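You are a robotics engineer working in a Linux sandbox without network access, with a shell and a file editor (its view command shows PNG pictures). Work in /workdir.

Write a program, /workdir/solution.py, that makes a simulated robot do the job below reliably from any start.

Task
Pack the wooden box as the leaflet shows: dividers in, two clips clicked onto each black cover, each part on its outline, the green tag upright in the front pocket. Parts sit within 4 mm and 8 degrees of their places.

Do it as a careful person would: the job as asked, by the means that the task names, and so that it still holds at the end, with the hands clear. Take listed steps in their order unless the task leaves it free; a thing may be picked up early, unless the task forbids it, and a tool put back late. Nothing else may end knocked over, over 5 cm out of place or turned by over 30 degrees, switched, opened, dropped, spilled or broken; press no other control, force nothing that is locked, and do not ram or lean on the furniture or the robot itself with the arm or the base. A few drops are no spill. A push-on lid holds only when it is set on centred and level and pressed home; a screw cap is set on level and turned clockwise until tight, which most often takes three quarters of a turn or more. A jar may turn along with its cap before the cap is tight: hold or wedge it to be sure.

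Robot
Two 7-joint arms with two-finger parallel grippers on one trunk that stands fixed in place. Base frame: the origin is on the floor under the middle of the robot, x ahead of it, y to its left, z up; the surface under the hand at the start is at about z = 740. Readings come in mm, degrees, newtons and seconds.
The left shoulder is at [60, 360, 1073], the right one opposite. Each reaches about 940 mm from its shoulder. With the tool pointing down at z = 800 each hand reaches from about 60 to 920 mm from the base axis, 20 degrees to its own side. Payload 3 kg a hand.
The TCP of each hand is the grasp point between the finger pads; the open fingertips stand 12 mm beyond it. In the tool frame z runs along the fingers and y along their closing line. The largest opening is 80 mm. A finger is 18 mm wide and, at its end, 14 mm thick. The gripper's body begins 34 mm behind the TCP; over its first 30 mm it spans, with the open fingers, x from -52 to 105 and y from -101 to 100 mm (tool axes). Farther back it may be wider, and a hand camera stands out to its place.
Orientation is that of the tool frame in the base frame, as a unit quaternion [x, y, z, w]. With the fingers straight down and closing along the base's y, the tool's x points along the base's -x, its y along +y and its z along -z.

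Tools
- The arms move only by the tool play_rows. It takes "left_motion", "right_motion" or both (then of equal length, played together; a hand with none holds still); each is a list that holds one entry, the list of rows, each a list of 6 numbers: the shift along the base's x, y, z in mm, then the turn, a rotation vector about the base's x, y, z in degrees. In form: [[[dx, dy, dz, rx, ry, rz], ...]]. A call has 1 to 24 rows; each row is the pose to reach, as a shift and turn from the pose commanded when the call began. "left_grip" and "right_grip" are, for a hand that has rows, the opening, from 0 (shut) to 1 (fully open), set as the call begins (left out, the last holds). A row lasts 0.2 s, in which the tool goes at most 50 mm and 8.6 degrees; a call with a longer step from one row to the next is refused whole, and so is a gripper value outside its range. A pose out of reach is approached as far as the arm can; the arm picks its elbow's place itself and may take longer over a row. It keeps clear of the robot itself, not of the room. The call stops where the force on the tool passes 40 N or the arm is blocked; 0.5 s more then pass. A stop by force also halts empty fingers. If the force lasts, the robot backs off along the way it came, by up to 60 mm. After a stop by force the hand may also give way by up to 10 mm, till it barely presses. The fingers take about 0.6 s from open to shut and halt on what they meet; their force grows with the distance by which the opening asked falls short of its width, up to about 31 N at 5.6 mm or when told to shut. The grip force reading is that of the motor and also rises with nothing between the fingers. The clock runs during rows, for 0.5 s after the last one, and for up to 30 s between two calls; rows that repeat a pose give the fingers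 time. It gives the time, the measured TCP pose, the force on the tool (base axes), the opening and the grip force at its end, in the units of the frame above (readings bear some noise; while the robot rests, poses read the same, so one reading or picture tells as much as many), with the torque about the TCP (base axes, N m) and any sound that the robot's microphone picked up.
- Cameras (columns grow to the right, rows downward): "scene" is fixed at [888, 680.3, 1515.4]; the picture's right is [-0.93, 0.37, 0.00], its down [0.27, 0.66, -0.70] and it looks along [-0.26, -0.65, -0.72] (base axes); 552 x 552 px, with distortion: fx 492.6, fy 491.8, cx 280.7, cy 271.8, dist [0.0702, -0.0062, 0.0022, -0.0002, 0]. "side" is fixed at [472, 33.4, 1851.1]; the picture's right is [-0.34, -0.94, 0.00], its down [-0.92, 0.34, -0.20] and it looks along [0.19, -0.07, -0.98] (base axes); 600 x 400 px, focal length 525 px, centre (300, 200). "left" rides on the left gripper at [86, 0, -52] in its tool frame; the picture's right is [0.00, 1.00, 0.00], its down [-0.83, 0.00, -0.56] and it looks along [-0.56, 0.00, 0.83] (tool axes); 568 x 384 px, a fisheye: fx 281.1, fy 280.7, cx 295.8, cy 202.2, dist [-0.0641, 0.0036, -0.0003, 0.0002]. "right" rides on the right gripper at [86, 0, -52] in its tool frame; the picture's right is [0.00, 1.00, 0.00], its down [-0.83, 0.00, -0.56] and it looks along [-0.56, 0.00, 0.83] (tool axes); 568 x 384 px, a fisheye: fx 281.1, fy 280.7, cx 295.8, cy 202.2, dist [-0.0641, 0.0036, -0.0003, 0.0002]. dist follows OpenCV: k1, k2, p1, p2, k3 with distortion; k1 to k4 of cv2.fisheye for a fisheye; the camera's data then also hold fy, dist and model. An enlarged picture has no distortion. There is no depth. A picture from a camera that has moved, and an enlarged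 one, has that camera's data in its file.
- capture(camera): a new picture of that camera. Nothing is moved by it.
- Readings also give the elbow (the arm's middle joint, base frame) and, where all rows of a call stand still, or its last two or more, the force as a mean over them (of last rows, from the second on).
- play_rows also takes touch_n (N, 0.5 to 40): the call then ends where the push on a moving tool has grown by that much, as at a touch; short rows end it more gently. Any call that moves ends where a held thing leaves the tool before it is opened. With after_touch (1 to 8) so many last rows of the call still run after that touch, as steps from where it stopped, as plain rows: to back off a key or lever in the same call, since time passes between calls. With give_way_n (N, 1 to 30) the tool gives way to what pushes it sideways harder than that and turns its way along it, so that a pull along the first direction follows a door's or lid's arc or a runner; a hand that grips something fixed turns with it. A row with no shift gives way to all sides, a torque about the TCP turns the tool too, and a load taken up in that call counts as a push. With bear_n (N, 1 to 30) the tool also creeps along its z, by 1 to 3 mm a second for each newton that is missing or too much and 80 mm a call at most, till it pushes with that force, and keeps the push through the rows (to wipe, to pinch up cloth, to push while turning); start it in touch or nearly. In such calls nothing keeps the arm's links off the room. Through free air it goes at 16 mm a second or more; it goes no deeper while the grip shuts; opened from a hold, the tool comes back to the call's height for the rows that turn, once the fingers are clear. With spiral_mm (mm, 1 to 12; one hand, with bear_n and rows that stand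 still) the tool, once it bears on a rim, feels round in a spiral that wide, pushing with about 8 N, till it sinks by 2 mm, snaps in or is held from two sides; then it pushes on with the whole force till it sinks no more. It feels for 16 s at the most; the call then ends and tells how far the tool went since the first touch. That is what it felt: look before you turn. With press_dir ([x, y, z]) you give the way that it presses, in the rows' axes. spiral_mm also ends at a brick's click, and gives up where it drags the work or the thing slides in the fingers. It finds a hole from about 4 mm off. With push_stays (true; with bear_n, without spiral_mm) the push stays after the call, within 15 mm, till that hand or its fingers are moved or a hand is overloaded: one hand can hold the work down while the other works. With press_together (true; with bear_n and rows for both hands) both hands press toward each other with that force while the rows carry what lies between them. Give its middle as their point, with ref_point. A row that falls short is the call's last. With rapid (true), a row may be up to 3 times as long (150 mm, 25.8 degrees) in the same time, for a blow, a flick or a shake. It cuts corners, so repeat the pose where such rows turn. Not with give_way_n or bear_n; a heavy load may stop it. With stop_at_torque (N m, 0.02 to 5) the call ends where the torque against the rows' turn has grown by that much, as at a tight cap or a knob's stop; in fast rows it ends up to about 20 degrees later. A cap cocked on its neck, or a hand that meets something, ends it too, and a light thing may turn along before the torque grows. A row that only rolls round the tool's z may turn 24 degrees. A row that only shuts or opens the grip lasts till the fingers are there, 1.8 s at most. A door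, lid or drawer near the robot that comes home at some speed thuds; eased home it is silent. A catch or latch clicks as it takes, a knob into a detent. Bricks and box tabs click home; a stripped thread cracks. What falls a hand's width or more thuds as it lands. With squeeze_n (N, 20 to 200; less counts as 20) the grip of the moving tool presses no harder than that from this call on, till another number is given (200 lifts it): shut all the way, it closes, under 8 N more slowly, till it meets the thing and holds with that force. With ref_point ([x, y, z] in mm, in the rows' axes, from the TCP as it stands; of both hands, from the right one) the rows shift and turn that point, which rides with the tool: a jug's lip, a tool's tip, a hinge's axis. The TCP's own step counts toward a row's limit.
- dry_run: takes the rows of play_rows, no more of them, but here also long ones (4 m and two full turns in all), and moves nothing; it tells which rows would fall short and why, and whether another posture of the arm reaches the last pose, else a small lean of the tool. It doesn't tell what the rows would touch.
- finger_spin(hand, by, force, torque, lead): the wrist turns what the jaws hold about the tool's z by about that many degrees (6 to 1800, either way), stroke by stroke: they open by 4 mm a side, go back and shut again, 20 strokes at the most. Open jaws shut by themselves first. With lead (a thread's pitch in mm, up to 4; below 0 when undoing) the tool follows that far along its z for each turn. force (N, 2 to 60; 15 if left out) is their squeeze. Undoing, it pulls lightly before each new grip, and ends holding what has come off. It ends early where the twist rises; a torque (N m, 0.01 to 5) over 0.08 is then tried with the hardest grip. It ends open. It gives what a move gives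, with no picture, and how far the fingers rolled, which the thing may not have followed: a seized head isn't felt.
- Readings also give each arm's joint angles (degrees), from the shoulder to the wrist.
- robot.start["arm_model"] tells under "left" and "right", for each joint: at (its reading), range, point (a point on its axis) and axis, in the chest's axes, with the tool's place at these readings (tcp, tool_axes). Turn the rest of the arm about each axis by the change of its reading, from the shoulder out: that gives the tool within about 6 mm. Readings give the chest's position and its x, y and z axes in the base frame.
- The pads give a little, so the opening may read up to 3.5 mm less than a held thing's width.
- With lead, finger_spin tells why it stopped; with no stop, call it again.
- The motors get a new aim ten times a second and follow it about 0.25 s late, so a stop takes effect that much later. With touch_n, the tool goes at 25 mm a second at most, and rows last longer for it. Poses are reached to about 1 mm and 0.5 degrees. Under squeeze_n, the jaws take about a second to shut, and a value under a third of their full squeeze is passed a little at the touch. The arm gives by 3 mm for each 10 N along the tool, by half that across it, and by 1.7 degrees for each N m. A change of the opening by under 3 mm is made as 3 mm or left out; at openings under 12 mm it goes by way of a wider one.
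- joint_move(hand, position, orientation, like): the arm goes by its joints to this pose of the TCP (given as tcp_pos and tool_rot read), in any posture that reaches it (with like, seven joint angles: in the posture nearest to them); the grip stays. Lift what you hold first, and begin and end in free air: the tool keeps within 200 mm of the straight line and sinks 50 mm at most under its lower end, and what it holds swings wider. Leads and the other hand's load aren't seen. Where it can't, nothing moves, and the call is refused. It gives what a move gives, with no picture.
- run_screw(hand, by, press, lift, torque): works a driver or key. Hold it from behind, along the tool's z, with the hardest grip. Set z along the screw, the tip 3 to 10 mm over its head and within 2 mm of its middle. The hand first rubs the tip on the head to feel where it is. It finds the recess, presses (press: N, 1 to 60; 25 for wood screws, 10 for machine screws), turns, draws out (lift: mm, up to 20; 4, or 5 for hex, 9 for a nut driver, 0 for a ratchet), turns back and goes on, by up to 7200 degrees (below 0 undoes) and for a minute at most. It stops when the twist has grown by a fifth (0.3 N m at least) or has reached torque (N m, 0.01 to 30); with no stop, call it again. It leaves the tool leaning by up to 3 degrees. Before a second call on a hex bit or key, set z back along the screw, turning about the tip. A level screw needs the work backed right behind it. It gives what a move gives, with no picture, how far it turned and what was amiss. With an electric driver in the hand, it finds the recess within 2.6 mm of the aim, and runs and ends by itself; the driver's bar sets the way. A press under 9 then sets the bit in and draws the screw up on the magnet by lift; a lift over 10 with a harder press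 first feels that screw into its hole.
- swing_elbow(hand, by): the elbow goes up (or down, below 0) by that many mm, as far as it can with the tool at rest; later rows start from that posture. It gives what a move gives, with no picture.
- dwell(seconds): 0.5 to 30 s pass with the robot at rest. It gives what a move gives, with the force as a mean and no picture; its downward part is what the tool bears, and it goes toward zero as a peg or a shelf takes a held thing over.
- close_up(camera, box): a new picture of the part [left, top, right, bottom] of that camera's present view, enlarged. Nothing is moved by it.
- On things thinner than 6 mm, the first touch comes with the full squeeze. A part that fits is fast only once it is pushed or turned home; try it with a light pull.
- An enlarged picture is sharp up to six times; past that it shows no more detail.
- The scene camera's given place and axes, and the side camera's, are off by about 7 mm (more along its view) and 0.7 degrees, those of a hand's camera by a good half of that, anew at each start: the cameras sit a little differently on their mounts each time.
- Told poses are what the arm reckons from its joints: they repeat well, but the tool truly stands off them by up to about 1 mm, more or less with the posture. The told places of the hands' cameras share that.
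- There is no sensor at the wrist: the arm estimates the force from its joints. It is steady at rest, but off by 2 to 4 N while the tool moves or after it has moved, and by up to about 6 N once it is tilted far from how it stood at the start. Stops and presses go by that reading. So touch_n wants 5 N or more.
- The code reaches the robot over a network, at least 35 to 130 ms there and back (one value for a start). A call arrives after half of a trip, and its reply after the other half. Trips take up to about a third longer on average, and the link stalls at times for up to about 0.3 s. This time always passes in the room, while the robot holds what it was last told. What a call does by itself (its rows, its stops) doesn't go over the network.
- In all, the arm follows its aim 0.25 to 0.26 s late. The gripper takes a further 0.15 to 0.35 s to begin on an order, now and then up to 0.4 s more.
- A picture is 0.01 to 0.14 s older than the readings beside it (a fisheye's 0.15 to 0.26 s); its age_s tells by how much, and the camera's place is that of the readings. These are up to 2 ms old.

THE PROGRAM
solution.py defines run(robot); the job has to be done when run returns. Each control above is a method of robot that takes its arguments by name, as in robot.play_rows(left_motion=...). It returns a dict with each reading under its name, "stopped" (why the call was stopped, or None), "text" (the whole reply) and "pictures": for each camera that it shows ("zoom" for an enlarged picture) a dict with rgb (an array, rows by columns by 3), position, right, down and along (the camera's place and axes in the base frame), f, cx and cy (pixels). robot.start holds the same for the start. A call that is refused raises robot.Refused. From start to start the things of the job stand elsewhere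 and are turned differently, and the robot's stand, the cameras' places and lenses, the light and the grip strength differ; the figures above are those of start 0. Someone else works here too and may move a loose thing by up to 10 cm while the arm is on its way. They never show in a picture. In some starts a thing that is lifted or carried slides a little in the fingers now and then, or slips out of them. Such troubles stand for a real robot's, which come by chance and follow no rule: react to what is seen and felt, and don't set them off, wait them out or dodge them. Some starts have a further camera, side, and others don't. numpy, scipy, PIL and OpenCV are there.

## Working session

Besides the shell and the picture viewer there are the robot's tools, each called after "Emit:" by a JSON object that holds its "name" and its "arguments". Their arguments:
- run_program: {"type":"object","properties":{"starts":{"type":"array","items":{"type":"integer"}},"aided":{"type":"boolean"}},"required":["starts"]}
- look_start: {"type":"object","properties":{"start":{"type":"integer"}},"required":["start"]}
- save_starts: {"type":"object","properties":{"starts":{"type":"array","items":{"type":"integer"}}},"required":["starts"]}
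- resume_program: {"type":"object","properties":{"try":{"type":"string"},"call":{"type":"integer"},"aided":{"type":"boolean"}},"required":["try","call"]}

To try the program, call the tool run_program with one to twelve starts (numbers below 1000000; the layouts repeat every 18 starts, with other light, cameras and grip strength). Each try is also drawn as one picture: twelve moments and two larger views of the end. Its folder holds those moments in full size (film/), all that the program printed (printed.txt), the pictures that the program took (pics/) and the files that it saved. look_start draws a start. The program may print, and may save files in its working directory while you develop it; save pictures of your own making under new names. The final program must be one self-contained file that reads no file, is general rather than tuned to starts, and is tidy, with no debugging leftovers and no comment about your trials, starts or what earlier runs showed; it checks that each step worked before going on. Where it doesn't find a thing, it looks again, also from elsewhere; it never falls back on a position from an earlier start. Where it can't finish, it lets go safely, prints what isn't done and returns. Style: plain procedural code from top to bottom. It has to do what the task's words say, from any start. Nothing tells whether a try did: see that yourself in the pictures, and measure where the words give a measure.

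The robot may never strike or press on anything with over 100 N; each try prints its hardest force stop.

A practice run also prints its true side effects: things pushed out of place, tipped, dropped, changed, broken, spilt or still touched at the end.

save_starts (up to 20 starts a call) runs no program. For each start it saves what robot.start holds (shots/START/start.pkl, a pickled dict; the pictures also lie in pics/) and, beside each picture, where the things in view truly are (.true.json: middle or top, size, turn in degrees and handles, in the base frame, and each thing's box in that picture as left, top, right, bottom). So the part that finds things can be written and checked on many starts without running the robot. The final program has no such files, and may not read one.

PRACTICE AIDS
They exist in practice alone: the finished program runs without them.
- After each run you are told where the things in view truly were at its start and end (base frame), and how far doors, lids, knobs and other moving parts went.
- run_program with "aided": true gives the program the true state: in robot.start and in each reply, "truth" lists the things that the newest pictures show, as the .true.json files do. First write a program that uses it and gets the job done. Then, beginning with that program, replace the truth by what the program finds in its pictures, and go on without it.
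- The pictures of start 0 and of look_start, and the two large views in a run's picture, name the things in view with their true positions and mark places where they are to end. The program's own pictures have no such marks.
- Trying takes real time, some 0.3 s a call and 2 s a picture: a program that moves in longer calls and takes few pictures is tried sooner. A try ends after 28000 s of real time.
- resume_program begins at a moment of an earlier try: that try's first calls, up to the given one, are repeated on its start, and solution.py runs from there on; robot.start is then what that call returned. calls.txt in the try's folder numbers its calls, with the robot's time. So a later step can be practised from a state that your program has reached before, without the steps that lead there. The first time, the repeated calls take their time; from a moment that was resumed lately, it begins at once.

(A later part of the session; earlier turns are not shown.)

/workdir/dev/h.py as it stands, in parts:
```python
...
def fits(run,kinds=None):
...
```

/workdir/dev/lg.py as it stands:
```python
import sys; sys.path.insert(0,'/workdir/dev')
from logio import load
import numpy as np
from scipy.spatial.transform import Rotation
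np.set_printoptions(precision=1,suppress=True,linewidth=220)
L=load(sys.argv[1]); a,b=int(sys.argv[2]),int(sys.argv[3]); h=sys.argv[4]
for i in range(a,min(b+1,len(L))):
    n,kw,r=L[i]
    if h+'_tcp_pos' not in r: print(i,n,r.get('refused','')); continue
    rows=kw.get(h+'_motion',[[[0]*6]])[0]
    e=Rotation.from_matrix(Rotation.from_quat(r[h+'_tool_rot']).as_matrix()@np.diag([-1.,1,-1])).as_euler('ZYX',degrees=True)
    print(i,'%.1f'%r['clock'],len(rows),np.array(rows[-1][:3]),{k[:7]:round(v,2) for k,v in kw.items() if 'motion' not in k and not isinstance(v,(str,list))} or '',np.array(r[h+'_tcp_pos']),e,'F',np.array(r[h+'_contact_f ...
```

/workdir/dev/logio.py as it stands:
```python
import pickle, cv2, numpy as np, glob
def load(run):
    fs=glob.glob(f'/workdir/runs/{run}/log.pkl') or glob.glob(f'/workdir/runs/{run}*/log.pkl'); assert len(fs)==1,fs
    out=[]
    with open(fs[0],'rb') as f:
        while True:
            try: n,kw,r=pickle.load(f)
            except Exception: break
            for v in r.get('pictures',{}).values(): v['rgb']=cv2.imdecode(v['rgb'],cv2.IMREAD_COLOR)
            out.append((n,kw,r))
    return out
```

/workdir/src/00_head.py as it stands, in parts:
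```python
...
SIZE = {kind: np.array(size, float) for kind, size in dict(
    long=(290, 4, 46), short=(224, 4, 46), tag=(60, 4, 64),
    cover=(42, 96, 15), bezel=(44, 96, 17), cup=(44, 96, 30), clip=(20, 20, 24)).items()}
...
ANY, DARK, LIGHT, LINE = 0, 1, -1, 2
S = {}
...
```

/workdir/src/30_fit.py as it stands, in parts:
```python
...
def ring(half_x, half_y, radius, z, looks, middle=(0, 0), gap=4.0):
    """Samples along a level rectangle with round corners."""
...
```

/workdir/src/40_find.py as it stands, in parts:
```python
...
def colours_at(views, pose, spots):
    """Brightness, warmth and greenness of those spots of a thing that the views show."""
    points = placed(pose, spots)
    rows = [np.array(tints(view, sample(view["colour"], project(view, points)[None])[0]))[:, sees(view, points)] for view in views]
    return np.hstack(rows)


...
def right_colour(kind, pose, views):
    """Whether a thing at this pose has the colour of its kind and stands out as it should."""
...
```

```bash
cd /workdir && grep -h "in hand" runs/015_start{114,115,123,125}/notes.txt runs/014*/notes.txt | cut -c1-90
```

```text
#56 in hand long [0.1 -0.3 -0.0 0.2 0.2 0.0] 0.99 1.00 0.29
#81 in hand short [0.3 -0.3 0.1 0.1 0.0 0.0] 0.95 0.94 0.67
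#106 in hand short [0.7 -0.6 0.5 0.4 0.9 0.1] 0.65 0.59 0.67
#133 in hand cover [-1.3 -1.0 1.6 6.7 -1.6 0.9] 0.57 0.58 0.60
#176 in hand cover [0.1 -0.6 0.1 6.6 -0.6 0.2] 0.69 0.70 0.60
#198 in hand cover [-0.6 -0.0 0.4 -0.2 -0.8 0.0] 0.69 0.69 0.57
#223 in hand clip [0.7 -0.1 0.1 -0.1 0.2 0.0] 0.68 0.58 0.50
#267 in hand clip [-0.7 -0.0 -0.3 -0.0 0.2 0.0] 0.95 0.96 0.46
#319 in hand clip [-0.7 0.2 3.5 0.0 -5.5 -0.0] 0.46 0.55 0.55
#344 in hand clip [-0.5 0.1 -0.1 0.0 -0.1 0.0] 0.50 0.46 0.54
#367 in hand clip [-0.0 0.1 0.0 0.0 -0.1 0.0] 0.56 0.54 0.54
#390 in hand clip [-0.1 -0.1 0.0 0.0 -0.1 -0.0] 0.62 0.57 0.54
#412 in hand clip [-0.0 -0.1 -0.1 0.0 0.0 -0.0] 0.56 0.49 0.54
#435 in hand clip [-0.0 0.1 0.0 -0.0 -0.1 0.0] 0.47 0.54 0.54
#85 in hand long [0.0 -0.2 -0.0 -0.0 0.1 -0.1] 0.87 0.87 0.38
#110 in hand short [0.4 -0.7 0.1 0.7 0.2 -0.1] 0.89 0.54 0.67
#135 in hand short [1.0 0.2 0.3 -0.3 0.8 -0.1] 0.72 0.55 0.67
#162 in hand cover [-1.7 0.4 0.2 4.7 -0.9 0.4] 0.69 0.70 0.63
#203 in hand cover [-0.3 -0.2 0.6 6.9 -0.5 0.2] 0.71 0.70 0.64
#225 in hand cover [-1.0 -0.1 1.0 0.1 -0.9 0.1] 0.69 0.69 0.59
#250 in hand clip [-0.6 -0.0 -0.2 -0.0 0.1 0.0] 0.65 0.45 0.46
#298 in hand clip [-0.7 0.1 0.1 -0.1 -0.0 0.0] 0.86 0.91 0.46
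#349 in hand clip [-0.2 -0.0 -0.0 0.0 0.2 -0.0] 0.61 0.57 0.46
#399 in hand clip [-0.9 0.0 -0.2 -0.0 0.0 0.0] 0.70 0.56 0.46
#56 in hand long [0.2 -0.1 -0.1 -0.0 0.2 -0.1] 0.92 0.96 0.21
#82 in hand short [-0.2 -0.2 -0.3 0.3 -0.3 -0.1] 0.97 0.97 0.45
#107 in hand short [-0.4 -0.1 -0.2 0.2 -0.1 -0.2] 0.81 0.67 0.45
#134 in hand cover [-1.0 -0.1 1.2 -0.1 -0.9 0.0] 0.65 0.67 0.58
#159 in hand cover [-0.8 0.0 1.0 0.1 -0.7 0.0] 0.64 0.66 0.58
#184 in hand clip [0.0 0.2 0.6 -0.0 -0.2 0.0] 0.89 0.93 0.49
#232 in hand clip [-1.0 0.2 0.1 -0.0 -0.5 -0.0] 0.56 0.35 0.46
#281 in hand clip [-0.8 0.2 0.1 -0.0 -0.3 0.0] 0.77 0.84 0.46
#325 in hand clip [0.1 0.3 0.2 -0.1 -0.2 -0.0] 0.59 0.45 0.45
#378 in hand cup [0.2 0.0 0.0 0.1 -0.1 -0.1] 0.75 0.74 0.88
#500 in hand cup [-0.7 0.2 -0.1 -0.2 0.0 -0.1] 0.79 0.79 0.88
#510 in hand cup [0.1 -0.0 -0.1 -0.0 0.0 0.1] 0.75 0.75 0.88
#520 in hand cup [0.0 0.0 -0.0 -0.1 -0.0 0.0] 0.75 0.75 0.88
#530 in hand cup [-0.1 0.0 0.0 -0.0 -0.0 0.0] 0.75 0.75 0.88
#540 in hand cup [0.1 -0.0 -0.0 0.0 0.1 -0.0] 0.73 0.74 0.88
#550 in hand cup [-0.1 0.0 0.0 -0.0 -0.1 0.0] 0.76 0.76 0.88
#61 in hand long [0.3 -0.6 -0.2 -0.4 0.4 -0.1] 0.97 0.95 0.31
#86 in hand short [0.7 -0.4 0.1 -0.5 0.5 0.0] 0.94 0.94 0.58
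#111 in hand short [1.5 -0.2 0.4 -0.8 0.9 0.0] 0.89 0.91 0.59
#136 in hand cover [-0.6 -0.6 1.3 0.2 -1.1 -0.2] 0.57 0.64 0.59
#161 in hand cover [-1.4 -1.1 1.2 7.7 -0.9 0.3] 0.56 0.56 0.61
#186 in hand clip [-1.3 -0.5 -0.3 0.2 -0.0 0.0] 0.84 0.81 0.54
#55 in hand long [0.1 -0.2 0.1 -0.0 0.2 -0.0] 0.80 0.81 0.37
#80 in hand short [2.1 -0.3 -0.3 0.1 -0.2 -0.1] 0.95 0.87 0.61
#105 in hand short [0.6 -0.2 0.1 -0.1 0.6 -0.1] 0.79 0.76 0.63
#131 in hand cover [-0.3 -0.1 0.9 0.0 -0.8 -0.1] 0.65 0.64 0.59
#156 in hand cover [-1.7 -0.1 0.9 0.0 -0.9 0.1] 0.60 0.62 0.58
#184 in hand clip [-0.4 -0.1 0.1 -0.0 0.2 -0.0] 1.00 1.00 0.46
#232 in hand clip [-0.6 -0.1 0.6 0.0 -0.2 -0.0] 0.96 1.00 0.46
#282 in hand clip [-0.4 -0.0 0.0 -0.0 0.0 0.0] 0.77 0.79 0.46
#331 in hand clip [-0.8 -0.1 -0.2 0.1 0.1 0.0] 0.78 0.52 0.47
#385 in hand cup [1.7 -0.1 -1.5 0.3 0.6 0.5] 0.70 0.68 0.90
#410 in hand cup [1.8 -0.0 -1.0 0.2 0.9 -0.2] 0.63 0.64 0.90
#435 in hand bezel [-1.3 -0.4 0.3 -0.5 -0.2 -0.1] 0.71 0.66 0.62
#460 in hand bezel [-0.4 0.3 1.5 0.8 -0.1 0.2] 0.61 0.62 0.63
#486 in hand tag [6.9 0.1 0.2 0.2 8.0 -0.3] 0.65 0.73 0.76
```

```bash
cd /workdir; cat runs/015_start125/printed.txt | tail -5; ls runs/015_start125/pics | tail -5; python - <<'E'
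import json,glob
f=glob.glob('/workdir/shots/0/pics/*.true.json')[0]
d=json.load(open(f)); print(json.dumps(d)[:1500])
E
```

```text
Not done: put
218_right.png
219_zoom.json
219_zoom.png
220_zoom.json
220_zoom.png
{"time_s": 0.0, "things": [{"name": "wooden set box", "centre": [710.0, -9.0, 769.0], "size": [330.0, 247.0, 58.0], "yaw": -93.0, "tilt": 0, "foot_top_z": [740.0, 798.0], "box": [194, 119, 369, 272]}, {"name": "long divider", "centre": [695.0, 230.0, 769.0], "size": [290.0, 4.0, 46.0], "yaw": 0.0, "tilt": 0, "foot_top_z": [746.0, 792.0], "box": [151, 175, 196, 300]}, {"name": "short divider", "centre": [695.0, 320.0, 769.0], "size": [224.0, 4.0, 46.0], "yaw": 0.0, "tilt": 0, "foot_top_z": [746.0, 792.0], "box": [114, 204, 146, 293]}, {"name": "short divider", "centre": [695.0, 275.0, 769.0], "size": [224.0, 4.0, 46.0], "yaw": 0.0, "tilt": 0, "foot_top_z": [746.0, 792.0], "box": [135, 197, 173, 302]}, {"name": "black trim cover", "centre": [482.0, -122.0, 747.0], "size": [42.0, 96.0, 15.0], "yaw": -90.0, "tilt": 0, "foot_top_z": [740.0, 755.0], "box": [353, 258, 387, 307]}, {"name": "grey pull cup", "centre": [470.0, -296.0, 755.0], "size": [42.0, 94.0, 30.0], "yaw": -59.0, "tilt": 0, "foot_top_z": [740.0, 770.0], "box": [428, 240, 468, 277]}, {"name": "silver switch bezel", "centre": [611.0, -426.0, 748.0], "size": [44.0, 96.0, 17.0], "yaw": -13.0, "tilt": 0, "foot_top_z": [740.0, 757.0], "box": [454, 166, 489, 183]}, {"name": "black trim cover", "centre": [715.0, -237.0, 747.0], "size": [42.0, 96.0, 15.0], "yaw": -71.0, "tilt": 0, "foot_top_z": [740.0, 755.0], "box": [360, 141, 401, 184]}, {"name": "grey pull cup", "centre": [871.0, -305.0, 755.0], "size": [42.0, 94.0, 30.0]
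```

View /workdir/runs/015_start125/film.png

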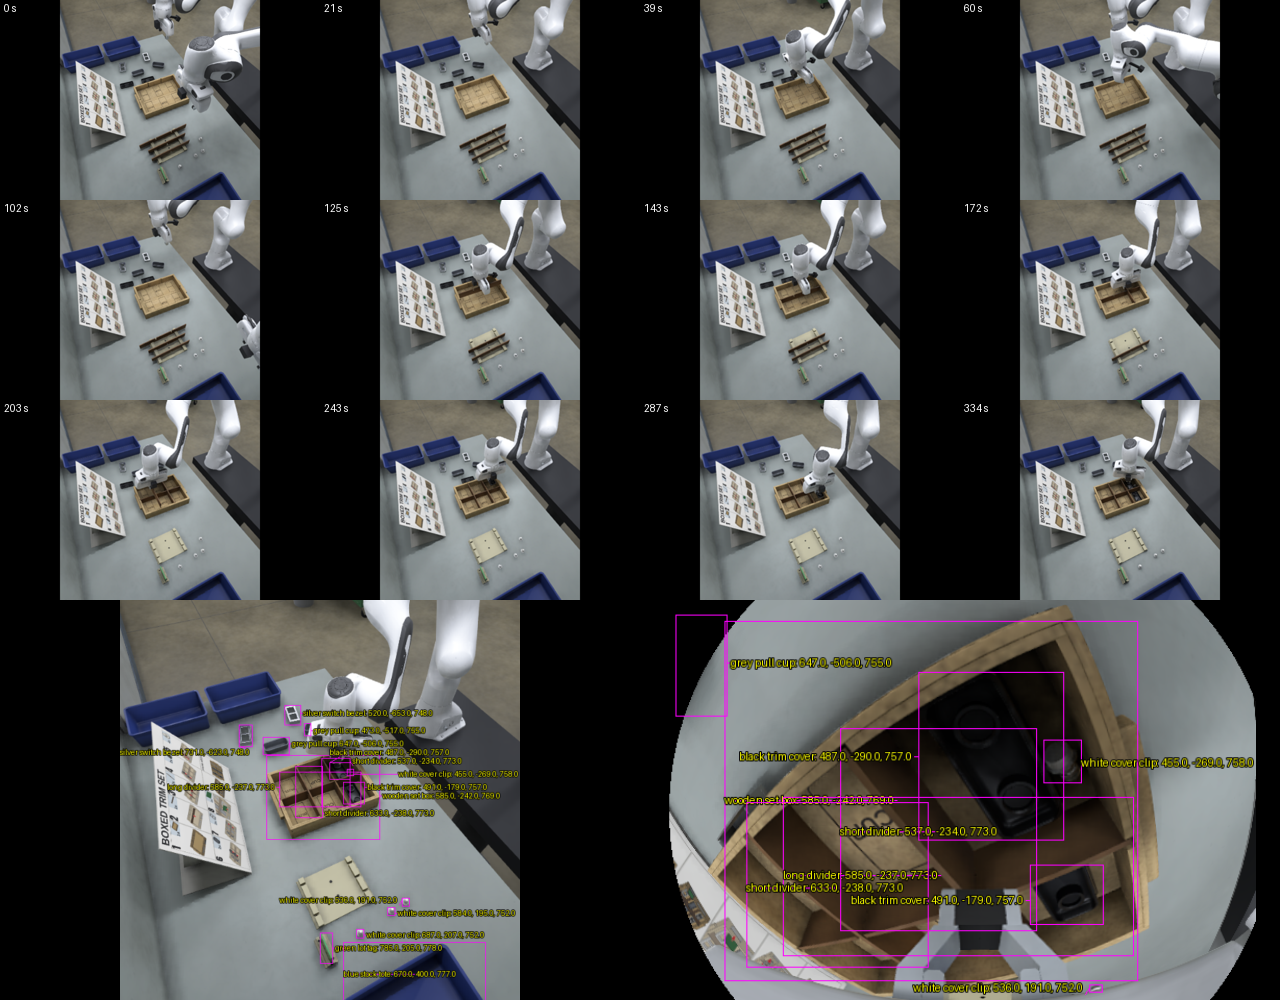

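```bash
cd /workdir
for r in 014_start11 015_start114 015_start115 015_start123 015_start125; do echo $r; grep -E "job cover|in hand cover|CHECK cover|put cover|measure cover.*False|things" runs/$r/notes.txt | cut -c1-130; done; sed -n 1,14p runs/015_start115/notes.txt | cut -c1-150
```

```text
014_start11
#45 things [('long', 693, 130, 0), ('short', 693, 219, 0), ('short', 694, 174, 0), ('tag', 784, 305, -90), ('cover', 617, -327, 89
#119 == job cover right 90 0 0 [617.2 -326.8] [671.3 10.6] True 12.77
#131 in hand cover [-0.3 -0.1 0.9 0.0 -0.8 -0.1] 0.65 0.64 0.59
#139 put cover right -0.10 1.40
#146 CHECK cover [-0.1 1.3] -0.14
#146 == job cover right 90 0 0 [777.3 -299.3] [673.8 -99.9] True 13.12
#156 in hand cover [-1.7 -0.1 0.9 0.0 -0.9 0.1] 0.60 0.62 0.58
#164 put cover right 0.18 -0.10
#171 CHECK cover [0.2 1.7] -0.09
015_start114
#46 things [('long', 744, 281, 0), ('short', 744, 371, 0), ('short', 744, 326, 0), ('tag', 833, 456, -90), ('cover', 825, -170, 80
#121 == job cover left 90 -8 13 [653.3 -228.7] [688.2 161.7] True 56.78
#133 in hand cover [-1.3 -1.0 1.6 6.7 -1.6 0.9] 0.57 0.58 0.60
#141 put cover left 1.11 3.10
#148 CHECK cover [1.7 -1.0] -0.19
#148 == job cover right 90 0 9 [825.0 -170.1] [520.0 -120.0] False 73.23
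#166 things [('tag', 833, 456, -90), ('bezel', 534, -246, 134), ('bezel', 814, -404, 104), ('cup', 768, -304, 45), ('cup', 496, 28
#166 == job cover right 90 0 9 [824.4 -170.3] [520.0 -120.0] False 73.13
#176 in hand cover [0.1 -0.6 0.1 6.6 -0.6 0.2] 0.69 0.70 0.60
#182 put cover right 0.85 1.90
#185 == job cover left 90 0 0 [520.0 -120.0] [798.3 149.9] True 14.55
#198 in hand cover [-0.6 -0.0 0.4 -0.2 -0.8 0.0] 0.69 0.69 0.57
#206 put cover left 0.27 -1.00
#213 CHECK cover [-0.5 -0.6] -0.32
#309 CHECK cover [1.4 -2.1] 0.05
015_start115
#45 things [('long', 694, 230, 0), ('short', 677, 316, 0), ('short', 693, 275, 0), ('tag', 785, 406, -90), ('cover', 767, -236, 91
#72 things [('long', 694, 230, 0), ('short', 694, 320, 0), ('short', 694, 275, 0), ('tag', 785, 405, -89), ('cover', 768, -235, 92
#150 == job cover right 90 0 5 [571.3 -249.5] [662.1 75.2] True 26.50
#162 in hand cover [-1.7 0.4 0.2 4.7 -0.9 0.4] 0.69 0.70 0.63
#170 put cover right 0.21 -3.30
#177 CHECK cover [0.8 -1.1] 0.44
#177 == job cover right 90 0 9 [767.9 -235.2] [520.0 40.0] False 70.87
#193 things [('tag', 785, 405, -89), ('bezel', 552, -335, 120), ('cup', 488, -85, 7), ('cup', 590, -440, 110), ('clip', 551, 330, 
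#193 == job cover right 90 0 9 [767.5 -235.3] [520.0 40.0] False 70.87
#203 in hand cover [-0.3 -0.2 0.6 6.9 -0.5 0.2] 0.71 0.70 0.64
#209 put cover right -0.09 -1.20
#212 == job cover left 90 0 0 [520.0 40.0] [772.3 67.1] True 14.49
#225 in hand cover [-1.0 -0.1 1.0 0.1 -0.9 0.1] 0.69 0.69 0.59
#233 put cover left 0.23 0.40
#240 CHECK cover [0.6 -1.9] 0.08
#339 CHECK cover [0.2 -2.5] 0.69
#444 CHECK cover [0.1 -2.6] 0.24
015_start123
#45 things [('long', 694, 131, 0), ('short', 694, 175, 0), ('short', 694, 220, 0), ('tag', 784, 306, -90), ('cover', 593, -312, 92
#122 == job cover right 90 0 0 [593.2 -311.5] [564.5 -121.1] True 12.13
#134 in hand cover [-1.0 -0.1 1.2 -0.1 -0.9 0.0] 0.65 0.67 0.58
#142 put cover right 0.24 -0.90
#149 CHECK cover [-0.1 -1.9] 0.22
#149 == job cover right 90 0 0 [799.3 -285.0] [554.8 -11.3] True 13.35
#159 in hand cover [-0.8 0.0 1.0 0.1 -0.7 0.0] 0.64 0.66 0.58
#165 put cover right -0.26 1.40
#172 CHECK cover [0.2 -0.8] -0.14
#270 CHECK cover [-0.7 -0.2] -0.22
#366 CHECK cover [-0.0 -0.2] -0.00
#406 things [('tag', 784, 306, -90), ('bezel', 719, -475, 86), ('bezel', 612, -467, 177), ('cup', 867, -385, 125)]
#434 things [('tag', 784, 305, -90), ('bezel', 719, -475, 86), ('bezel', 612, -467, 177), ('cup', 867, -385, 126)]
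#462 things [('tag', 785, 305, -89), ('bezel', 719, -475, 86), ('bezel', 612, -469, -3), ('cup', 867, -385, 126)]
#490 things [('tag', 784, 306, -90), ('bezel', 612, -468, 177), ('bezel', 719, -475, 86), ('cup', 868, -386, 125)]
015_start125
#46 things [('long', 693, 31, 0), ('short', 694, 120, -1), ('short', 695, 74, 0), ('tag', 783, 205, -90), ('cover', 605, -419, 85)
#126 == job cover right 90 0 0 [759.2 -440.7] [487.4 -289.2] True 12.56
#136 in hand cover [-0.6 -0.6 1.3 0.2 -1.1 -0.2] 0.57 0.64 0.59
#144 put cover right -0.19 -0.60
#151 CHECK cover [-0.2 -1.3] 0.21
#151 == job cover right 90 0 9 [604.8 -418.7] [491.8 -178.8] True 27.78
#161 in hand cover [-1.4 -1.1 1.2 7.7 -0.9 0.3] 0.56 0.56 0.61
#169 put cover right 0.75 0.80
#176 CHECK cover [0.1 -0.2] 0.07
#36 calibrated right [5.1 -0.9 0.1 0.1 0.5 -0.3] [710.6 -24.1 750.0] 85.77
#45 calibrated left [2.7 -1.1 -2.4 0.0 0.1 -0.6] [711.0 -24.2 750.0] 86.13
#45 things [('long', 694, 230, 0), ('short', 677, 316, 0), ('short', 693, 275, 0), ('tag', 785, 406, -90), ('cover', 767, -236, 91), ('cover', 571, -2
#72 box [-0.6 -0.3 -0.3] 0.79 0.77
#72 things [('long', 694, 230, 0), ('short', 694, 320, 0), ('short', 694, 275, 0), ('tag', 785, 405, -89), ('cover', 768, -235, 92), ('cover', 571, -2
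#72 == job long left 0 0 0 [694.0 229.8] [710.4 -24.5] True 7.53
#76 measure long [2.5 0.8 0.1] 0.97 0.79 True
#78 measure long [-0.7 -0.2 -0.0] 0.93 0.89 True
#82 take long left -0.30 3.20 1.30
#85 in hand long [0.0 -0.2 -0.0 -0.0 0.1 -0.1] 0.87 0.87 0.38
#86 box [0.2 0.3 0.4] 0.91 0.60
#93 put long left -0.18 1.60
#99 box [-0.2 -0.0 -0.1] 0.91 0.69
#100 measure long [0.2 -2.8 0.3] 0.78 0.83 True
```

```bash
cd /workdir && grep -A7 -E "^#(45|177) == job" runs/015_start115/notes.txt | cut -c1-200; grep -A6 -E "^#148 == job" runs/015_start114/notes.txt | cut -c1-200; python dev/lg.py 015_start115 178 187 right; python dev/lg.py 015_start115 46 52 left
```

```text
#177 == job cover right 90 0 9 [767.9 -235.2] [520.0 40.0] False 70.87
#180 measure cover [0.4 0.1 -0.0] 0.65 1.00 True
#184 take cover right 0.19 6.80 -0.70
#193 things [('tag', 785, 405, -89), ('bezel', 552, -335, 120), ('cup', 488, -85, 7), ('cup', 590, -440, 110), ('clip', 551, 330, 0), ('clip', 559, 426, 0), ('clip', 628, 427, 0), ('clip', 436, 352, 0
#193 == job cover right 90 0 9 [767.5 -235.3] [520.0 40.0] False 70.87
#196 measure cover [1.1 1.1 0.1] 0.60 1.00 True
#200 take cover right 0.49 14.20 -1.50
#203 in hand cover [-0.3 -0.2 0.6 6.9 -0.5 0.2] 0.71 0.70 0.64
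#148 == job cover right 90 0 9 [825.0 -170.1] [520.0 -120.0] False 73.23
#153 measure cover [-0.3 0.1 -0.0] 0.61 1.00 True
#157 take cover right 0.49 6.50 5.00
#166 things [('tag', 833, 456, -90), ('bezel', 534, -246, 134), ('bezel', 814, -404, 104), ('cup', 768, -304, 45), ('cup', 496, 28, 176), ('clip', 705, 488, 0), ('clip', 598, 344, 0), ('clip', 525, 40
#166 == job cover right 90 0 9 [824.4 -170.3] [520.0 -120.0] False 73.13
#169 measure cover [0.1 0.4 0.0] 0.57 1.00 True
#173 take cover right -0.41 12.10 4.30
178 331.4 1 [0. 0. 0.] {'right_g': 1.0} [696.9  73.2 890. ] [-3.7 -0.2 -0.1] F [ 0.5 -0.6 -0.5] w 79.8  
179 335.4 17 [  70.5 -309.4  -71.1]  [ 767.4 -236.5  818.8] [ 1.6 -0.1  8.8] F [-0.7  0.  -1.7] w 79.8  
180 close_up 
181 337.5 1 [0. 0. 0.] {'right_g': 0.0} [ 767.4 -236.6  819.1] [ 1.6 -0.1  8.8] F [-0.8  0.  -1.8] w 0.0  
182 339.5 7 [  0.4   0.1 -44. ]  [ 767.7 -236.4  774.8] [ 1.6 -0.1  8.8] F [-0.8 -0.3 -1.3] w 0.0  
183 341.9 9 [  0.7   0.1 -15.9] {'touch_n': 8} [ 768.8 -236.5  759.1] [ 1.6 -0.   9.3] F [ 0.9  0.5 -0.7] w 0.0  
184 347.6 1 [0. 0. 0.] {'right_g': 0.25} [ 768.8 -236.5  759.1] [ 1.6 -0.   9.3] F [ 0.8  0.3 -0.7] w 6.8  
185 348.8 1 [0. 0. 0.] {'right_g': 0.0} [ 768.8 -236.4  759.1] [ 1.6 -0.   9.3] F [ 0.8  0.4 -0.7] w 0.0  
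186 350.8 7 [ 0.  0. 60.]  [ 768.6 -236.6  819.2] [ 1.6 -0.   9.3] F [ 0.1 -0.5 -3.1] w 0.0  
187 352.5 1 [0. 0. 0.] {'right_g': 1.0} [ 768.6 -236.4  819.1] [ 1.6 -0.   9.3] F [-0.1 -0.6 -2.8] w 79.5  
46 101.7 1 [0. 0. 0.] {'left_gr': 1.0} [710.9 -24.5 919.7] [14.5  8.   0.1] F [-1.6 -3.7 -0.1] w 80.0  
47 106.8 22 [-105.6  439.1  120. ]  [ 605.2  414.8 1039.6] [ 0.  20.1  0. ] F [ 0.2 -3.7 -0.1] w 80.0  
48 capture 
49 108.9 7 [   0. -170.    0.]  [ 605.6  244.4 1040.2] [-0.1 20.1  0.1] F [ 0.7 -2.2  0. ] w 80.0  
50 capture 
51 111.1 7 [   0. -170.    0.]  [ 605.6   74.4 1039.5] [ 0.  20.2  0.1] F [ 0.5 -1.3  0.4] w 80.0  
52 capture 
```

```bash
cd /workdir && cat > dev/t5.py <<'E'
exec(open('/workdir/dev/h.py').read())
for run in ['014_start11','015_start114','015_start115','015_start123','015_start125']:
    for d in fits(run,('cup','bezel','cover','clip')):
        if d['frame'] is not None: continue
        S.update(d['S']); pose=d['out'][0]; kind=d['kind']
        if pose[2,3]<745 or d['out'][1]<0.3: continue
        x,y,z=SIZE[kind]/[2,2,1]
        spots=ring(1.5,1.5,1.5,z,ANY,gap=1.5) if kind=='clip' else ring(x-(5 if kind=='cover' else 2.5),y-4,9,z,ANY)
        own=colours_at([d['view']],pose,spots[:,:3]); around=colours_at([d['view']],pose,ring(x+9,y+9,9,z/2,ANY)[:,:3])
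        if own.shape[1] and around.shape[1]: print(run[-3:],d['n'],kind,'%.2f'%d['out'][1],np.median(own,1),np.median(around,1),'%.2f'%(np.median(own[0])-np.percentile(around[0],60)),right_colour(kind,pose,[d['view']]))
E
python dev/t5.py | awk '{k=$1 $3; c[k]++; if (c[k]<=3) print}'; grep -h "CHECK [cb][ule]" runs/014_start11/notes.txt runs/015_start1{14,15,23}/notes.txt
```

```text
t11 146 cover 0.57 [-2.36  0.03 -0.04] [-0.77  0.46 -0.19] -1.63 True
t11 171 cover 0.54 [-2.54 -0.   -0.06] [-1.    0.46 -0.18] -1.67 True
t11 186 cover 0.53 [-2.62 -0.01 -0.04] [-1.13  0.47 -0.19] -1.79 True
t11 222 clip 0.88 [ 0.5  -0.01 -0.03] [-0.98  0.02 -0.05] 1.35 True
t11 270 clip 0.87 [ 0.49 -0.04 -0.01] [-1.2   0.13 -0.09] 1.39 True
t11 321 clip 0.85 [ 0.54 -0.05 -0.03] [-0.68  0.   -0.04] 1.19 True
t11 400 cup 0.46 [-0.33 -0.07 -0.01] [-0.85  0.44 -0.2 ] 0.40 False
t11 425 cup 0.47 [-0.42 -0.06 -0.01] [-0.94  0.48 -0.19] 0.44 False
t11 450 bezel 0.55 [-0.03  0.01 -0.04] [-1.32  0.46 -0.17] 1.24 True
t11 475 bezel 0.48 [ 0.25 -0.01 -0.03] [-1.37  0.49 -0.19] 1.47 True
114 148 cover 0.69 [-2.55  0.01 -0.04] [-0.89  0.47 -0.19] -1.78 True
114 213 cover 0.53 [-2.57  0.02 -0.05] [-1.01  0.49 -0.21] -1.61 True
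114 225 cover 0.49 [-2.57  0.01 -0.04] [-1.39  0.58 -0.21] -1.26 True
114 257 clip 0.90 [ 0.46  0.04 -0.04] [-1.27  0.09 -0.08] 1.70 True
114 305 clip 0.81 [ 0.77 -0.01 -0.04] [-1.01  0.21 -0.11] 1.77 True
115 177 cover 0.60 [-2.69 -0.   -0.04] [-1.24  0.5  -0.2 ] -1.54 True
115 240 cover 0.57 [-2.55  0.05 -0.07] [-1.15  0.51 -0.21] -1.53 True
115 252 cover 0.54 [-2.54  0.05 -0.05] [-1.43  0.56 -0.22] -1.21 True
115 288 clip 0.90 [ 0.47  0.04 -0.04] [-1.3   0.11 -0.07] 1.54 True
115 335 clip 0.81 [ 0.76 -0.1   0.02] [-1.05  0.19 -0.13] 1.77 True
115 389 clip 0.86 [ 0.69  0.01 -0.03] [-0.92  0.1  -0.06] 1.57 True
123 149 cover 0.54 [-2.45  0.01 -0.06] [-1.06  0.48 -0.2 ] -1.50 True
123 172 cover 0.61 [-2.41  0.01 -0.08] [-1.05  0.48 -0.2 ] -1.39 True
123 186 cover 0.48 [-2.42  0.03 -0.07] [-1.    0.47 -0.19] -1.49 True
123 222 clip 0.90 [ 0.91  0.03 -0.06] [-0.94  0.07 -0.08] 1.60 True
123 266 clip 0.82 [ 0.91  0.04 -0.06] [-1.09 -0.   -0.06] 1.90 True
123 315 clip 0.88 [ 0.96  0.03 -0.06] [-0.95  0.12 -0.08] 1.62 True
123 393 cup 0.91 [-0.42 -0.06 -0.01] [-1.13  0.45 -0.19] 0.67 False
123 396 cup 0.92 [-0.51 -0.06 -0.02] [-1.61  0.61 -0.24] 1.03 False
123 399 cup 0.89 [-0.46 -0.05 -0.01] [-1.79  0.57 -0.24] 1.15 False
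125 151 cover 0.46 [-2.49  0.   -0.05] [-1.01  0.46 -0.19] -1.63 True
125 176 cover 0.51 [-2.6   0.01 -0.06] [-0.9   0.46 -0.19] -1.76 True
125 188 cover 0.47 [-2.69  0.   -0.05] [-1.25  0.51 -0.2 ] -1.72 True
#222 CHECK clip [-0.2 0.3] 60.00
#270 CHECK clip [0.0 -0.2] 59.95
#321 CHECK clip [0.8 2.9] 44.54
#372 CHECK clip [5.6 0.5] 74.69
#400 CHECK cup [0.6 -2.3] 0.31
#425 CHECK cup [1.0 -1.0] -0.15
#450 CHECK bezel [1.5 -1.4] -0.08
#475 CHECK bezel [0.1 1.1] 0.24
#257 CHECK clip [1.3 -1.2] 59.97
#305 CHECK clip [1.1 -1.8] 47.79
#288 CHECK clip [0.4 -1.5] 60.38
#335 CHECK clip [-0.2 -3.5] 48.65
#389 CHECK clip [-0.1 -2.3] 60.18
#440 CHECK clip [0.7 -1.1] 53.74
#222 CHECK clip [-0.3 -1.8] 65.82
#266 CHECK clip [-0.5 -0.2] -0.43
#315 CHECK clip [-0.1 -2.0] 60.04
#362 CHECK clip [0.2 0.1] 24.42
```

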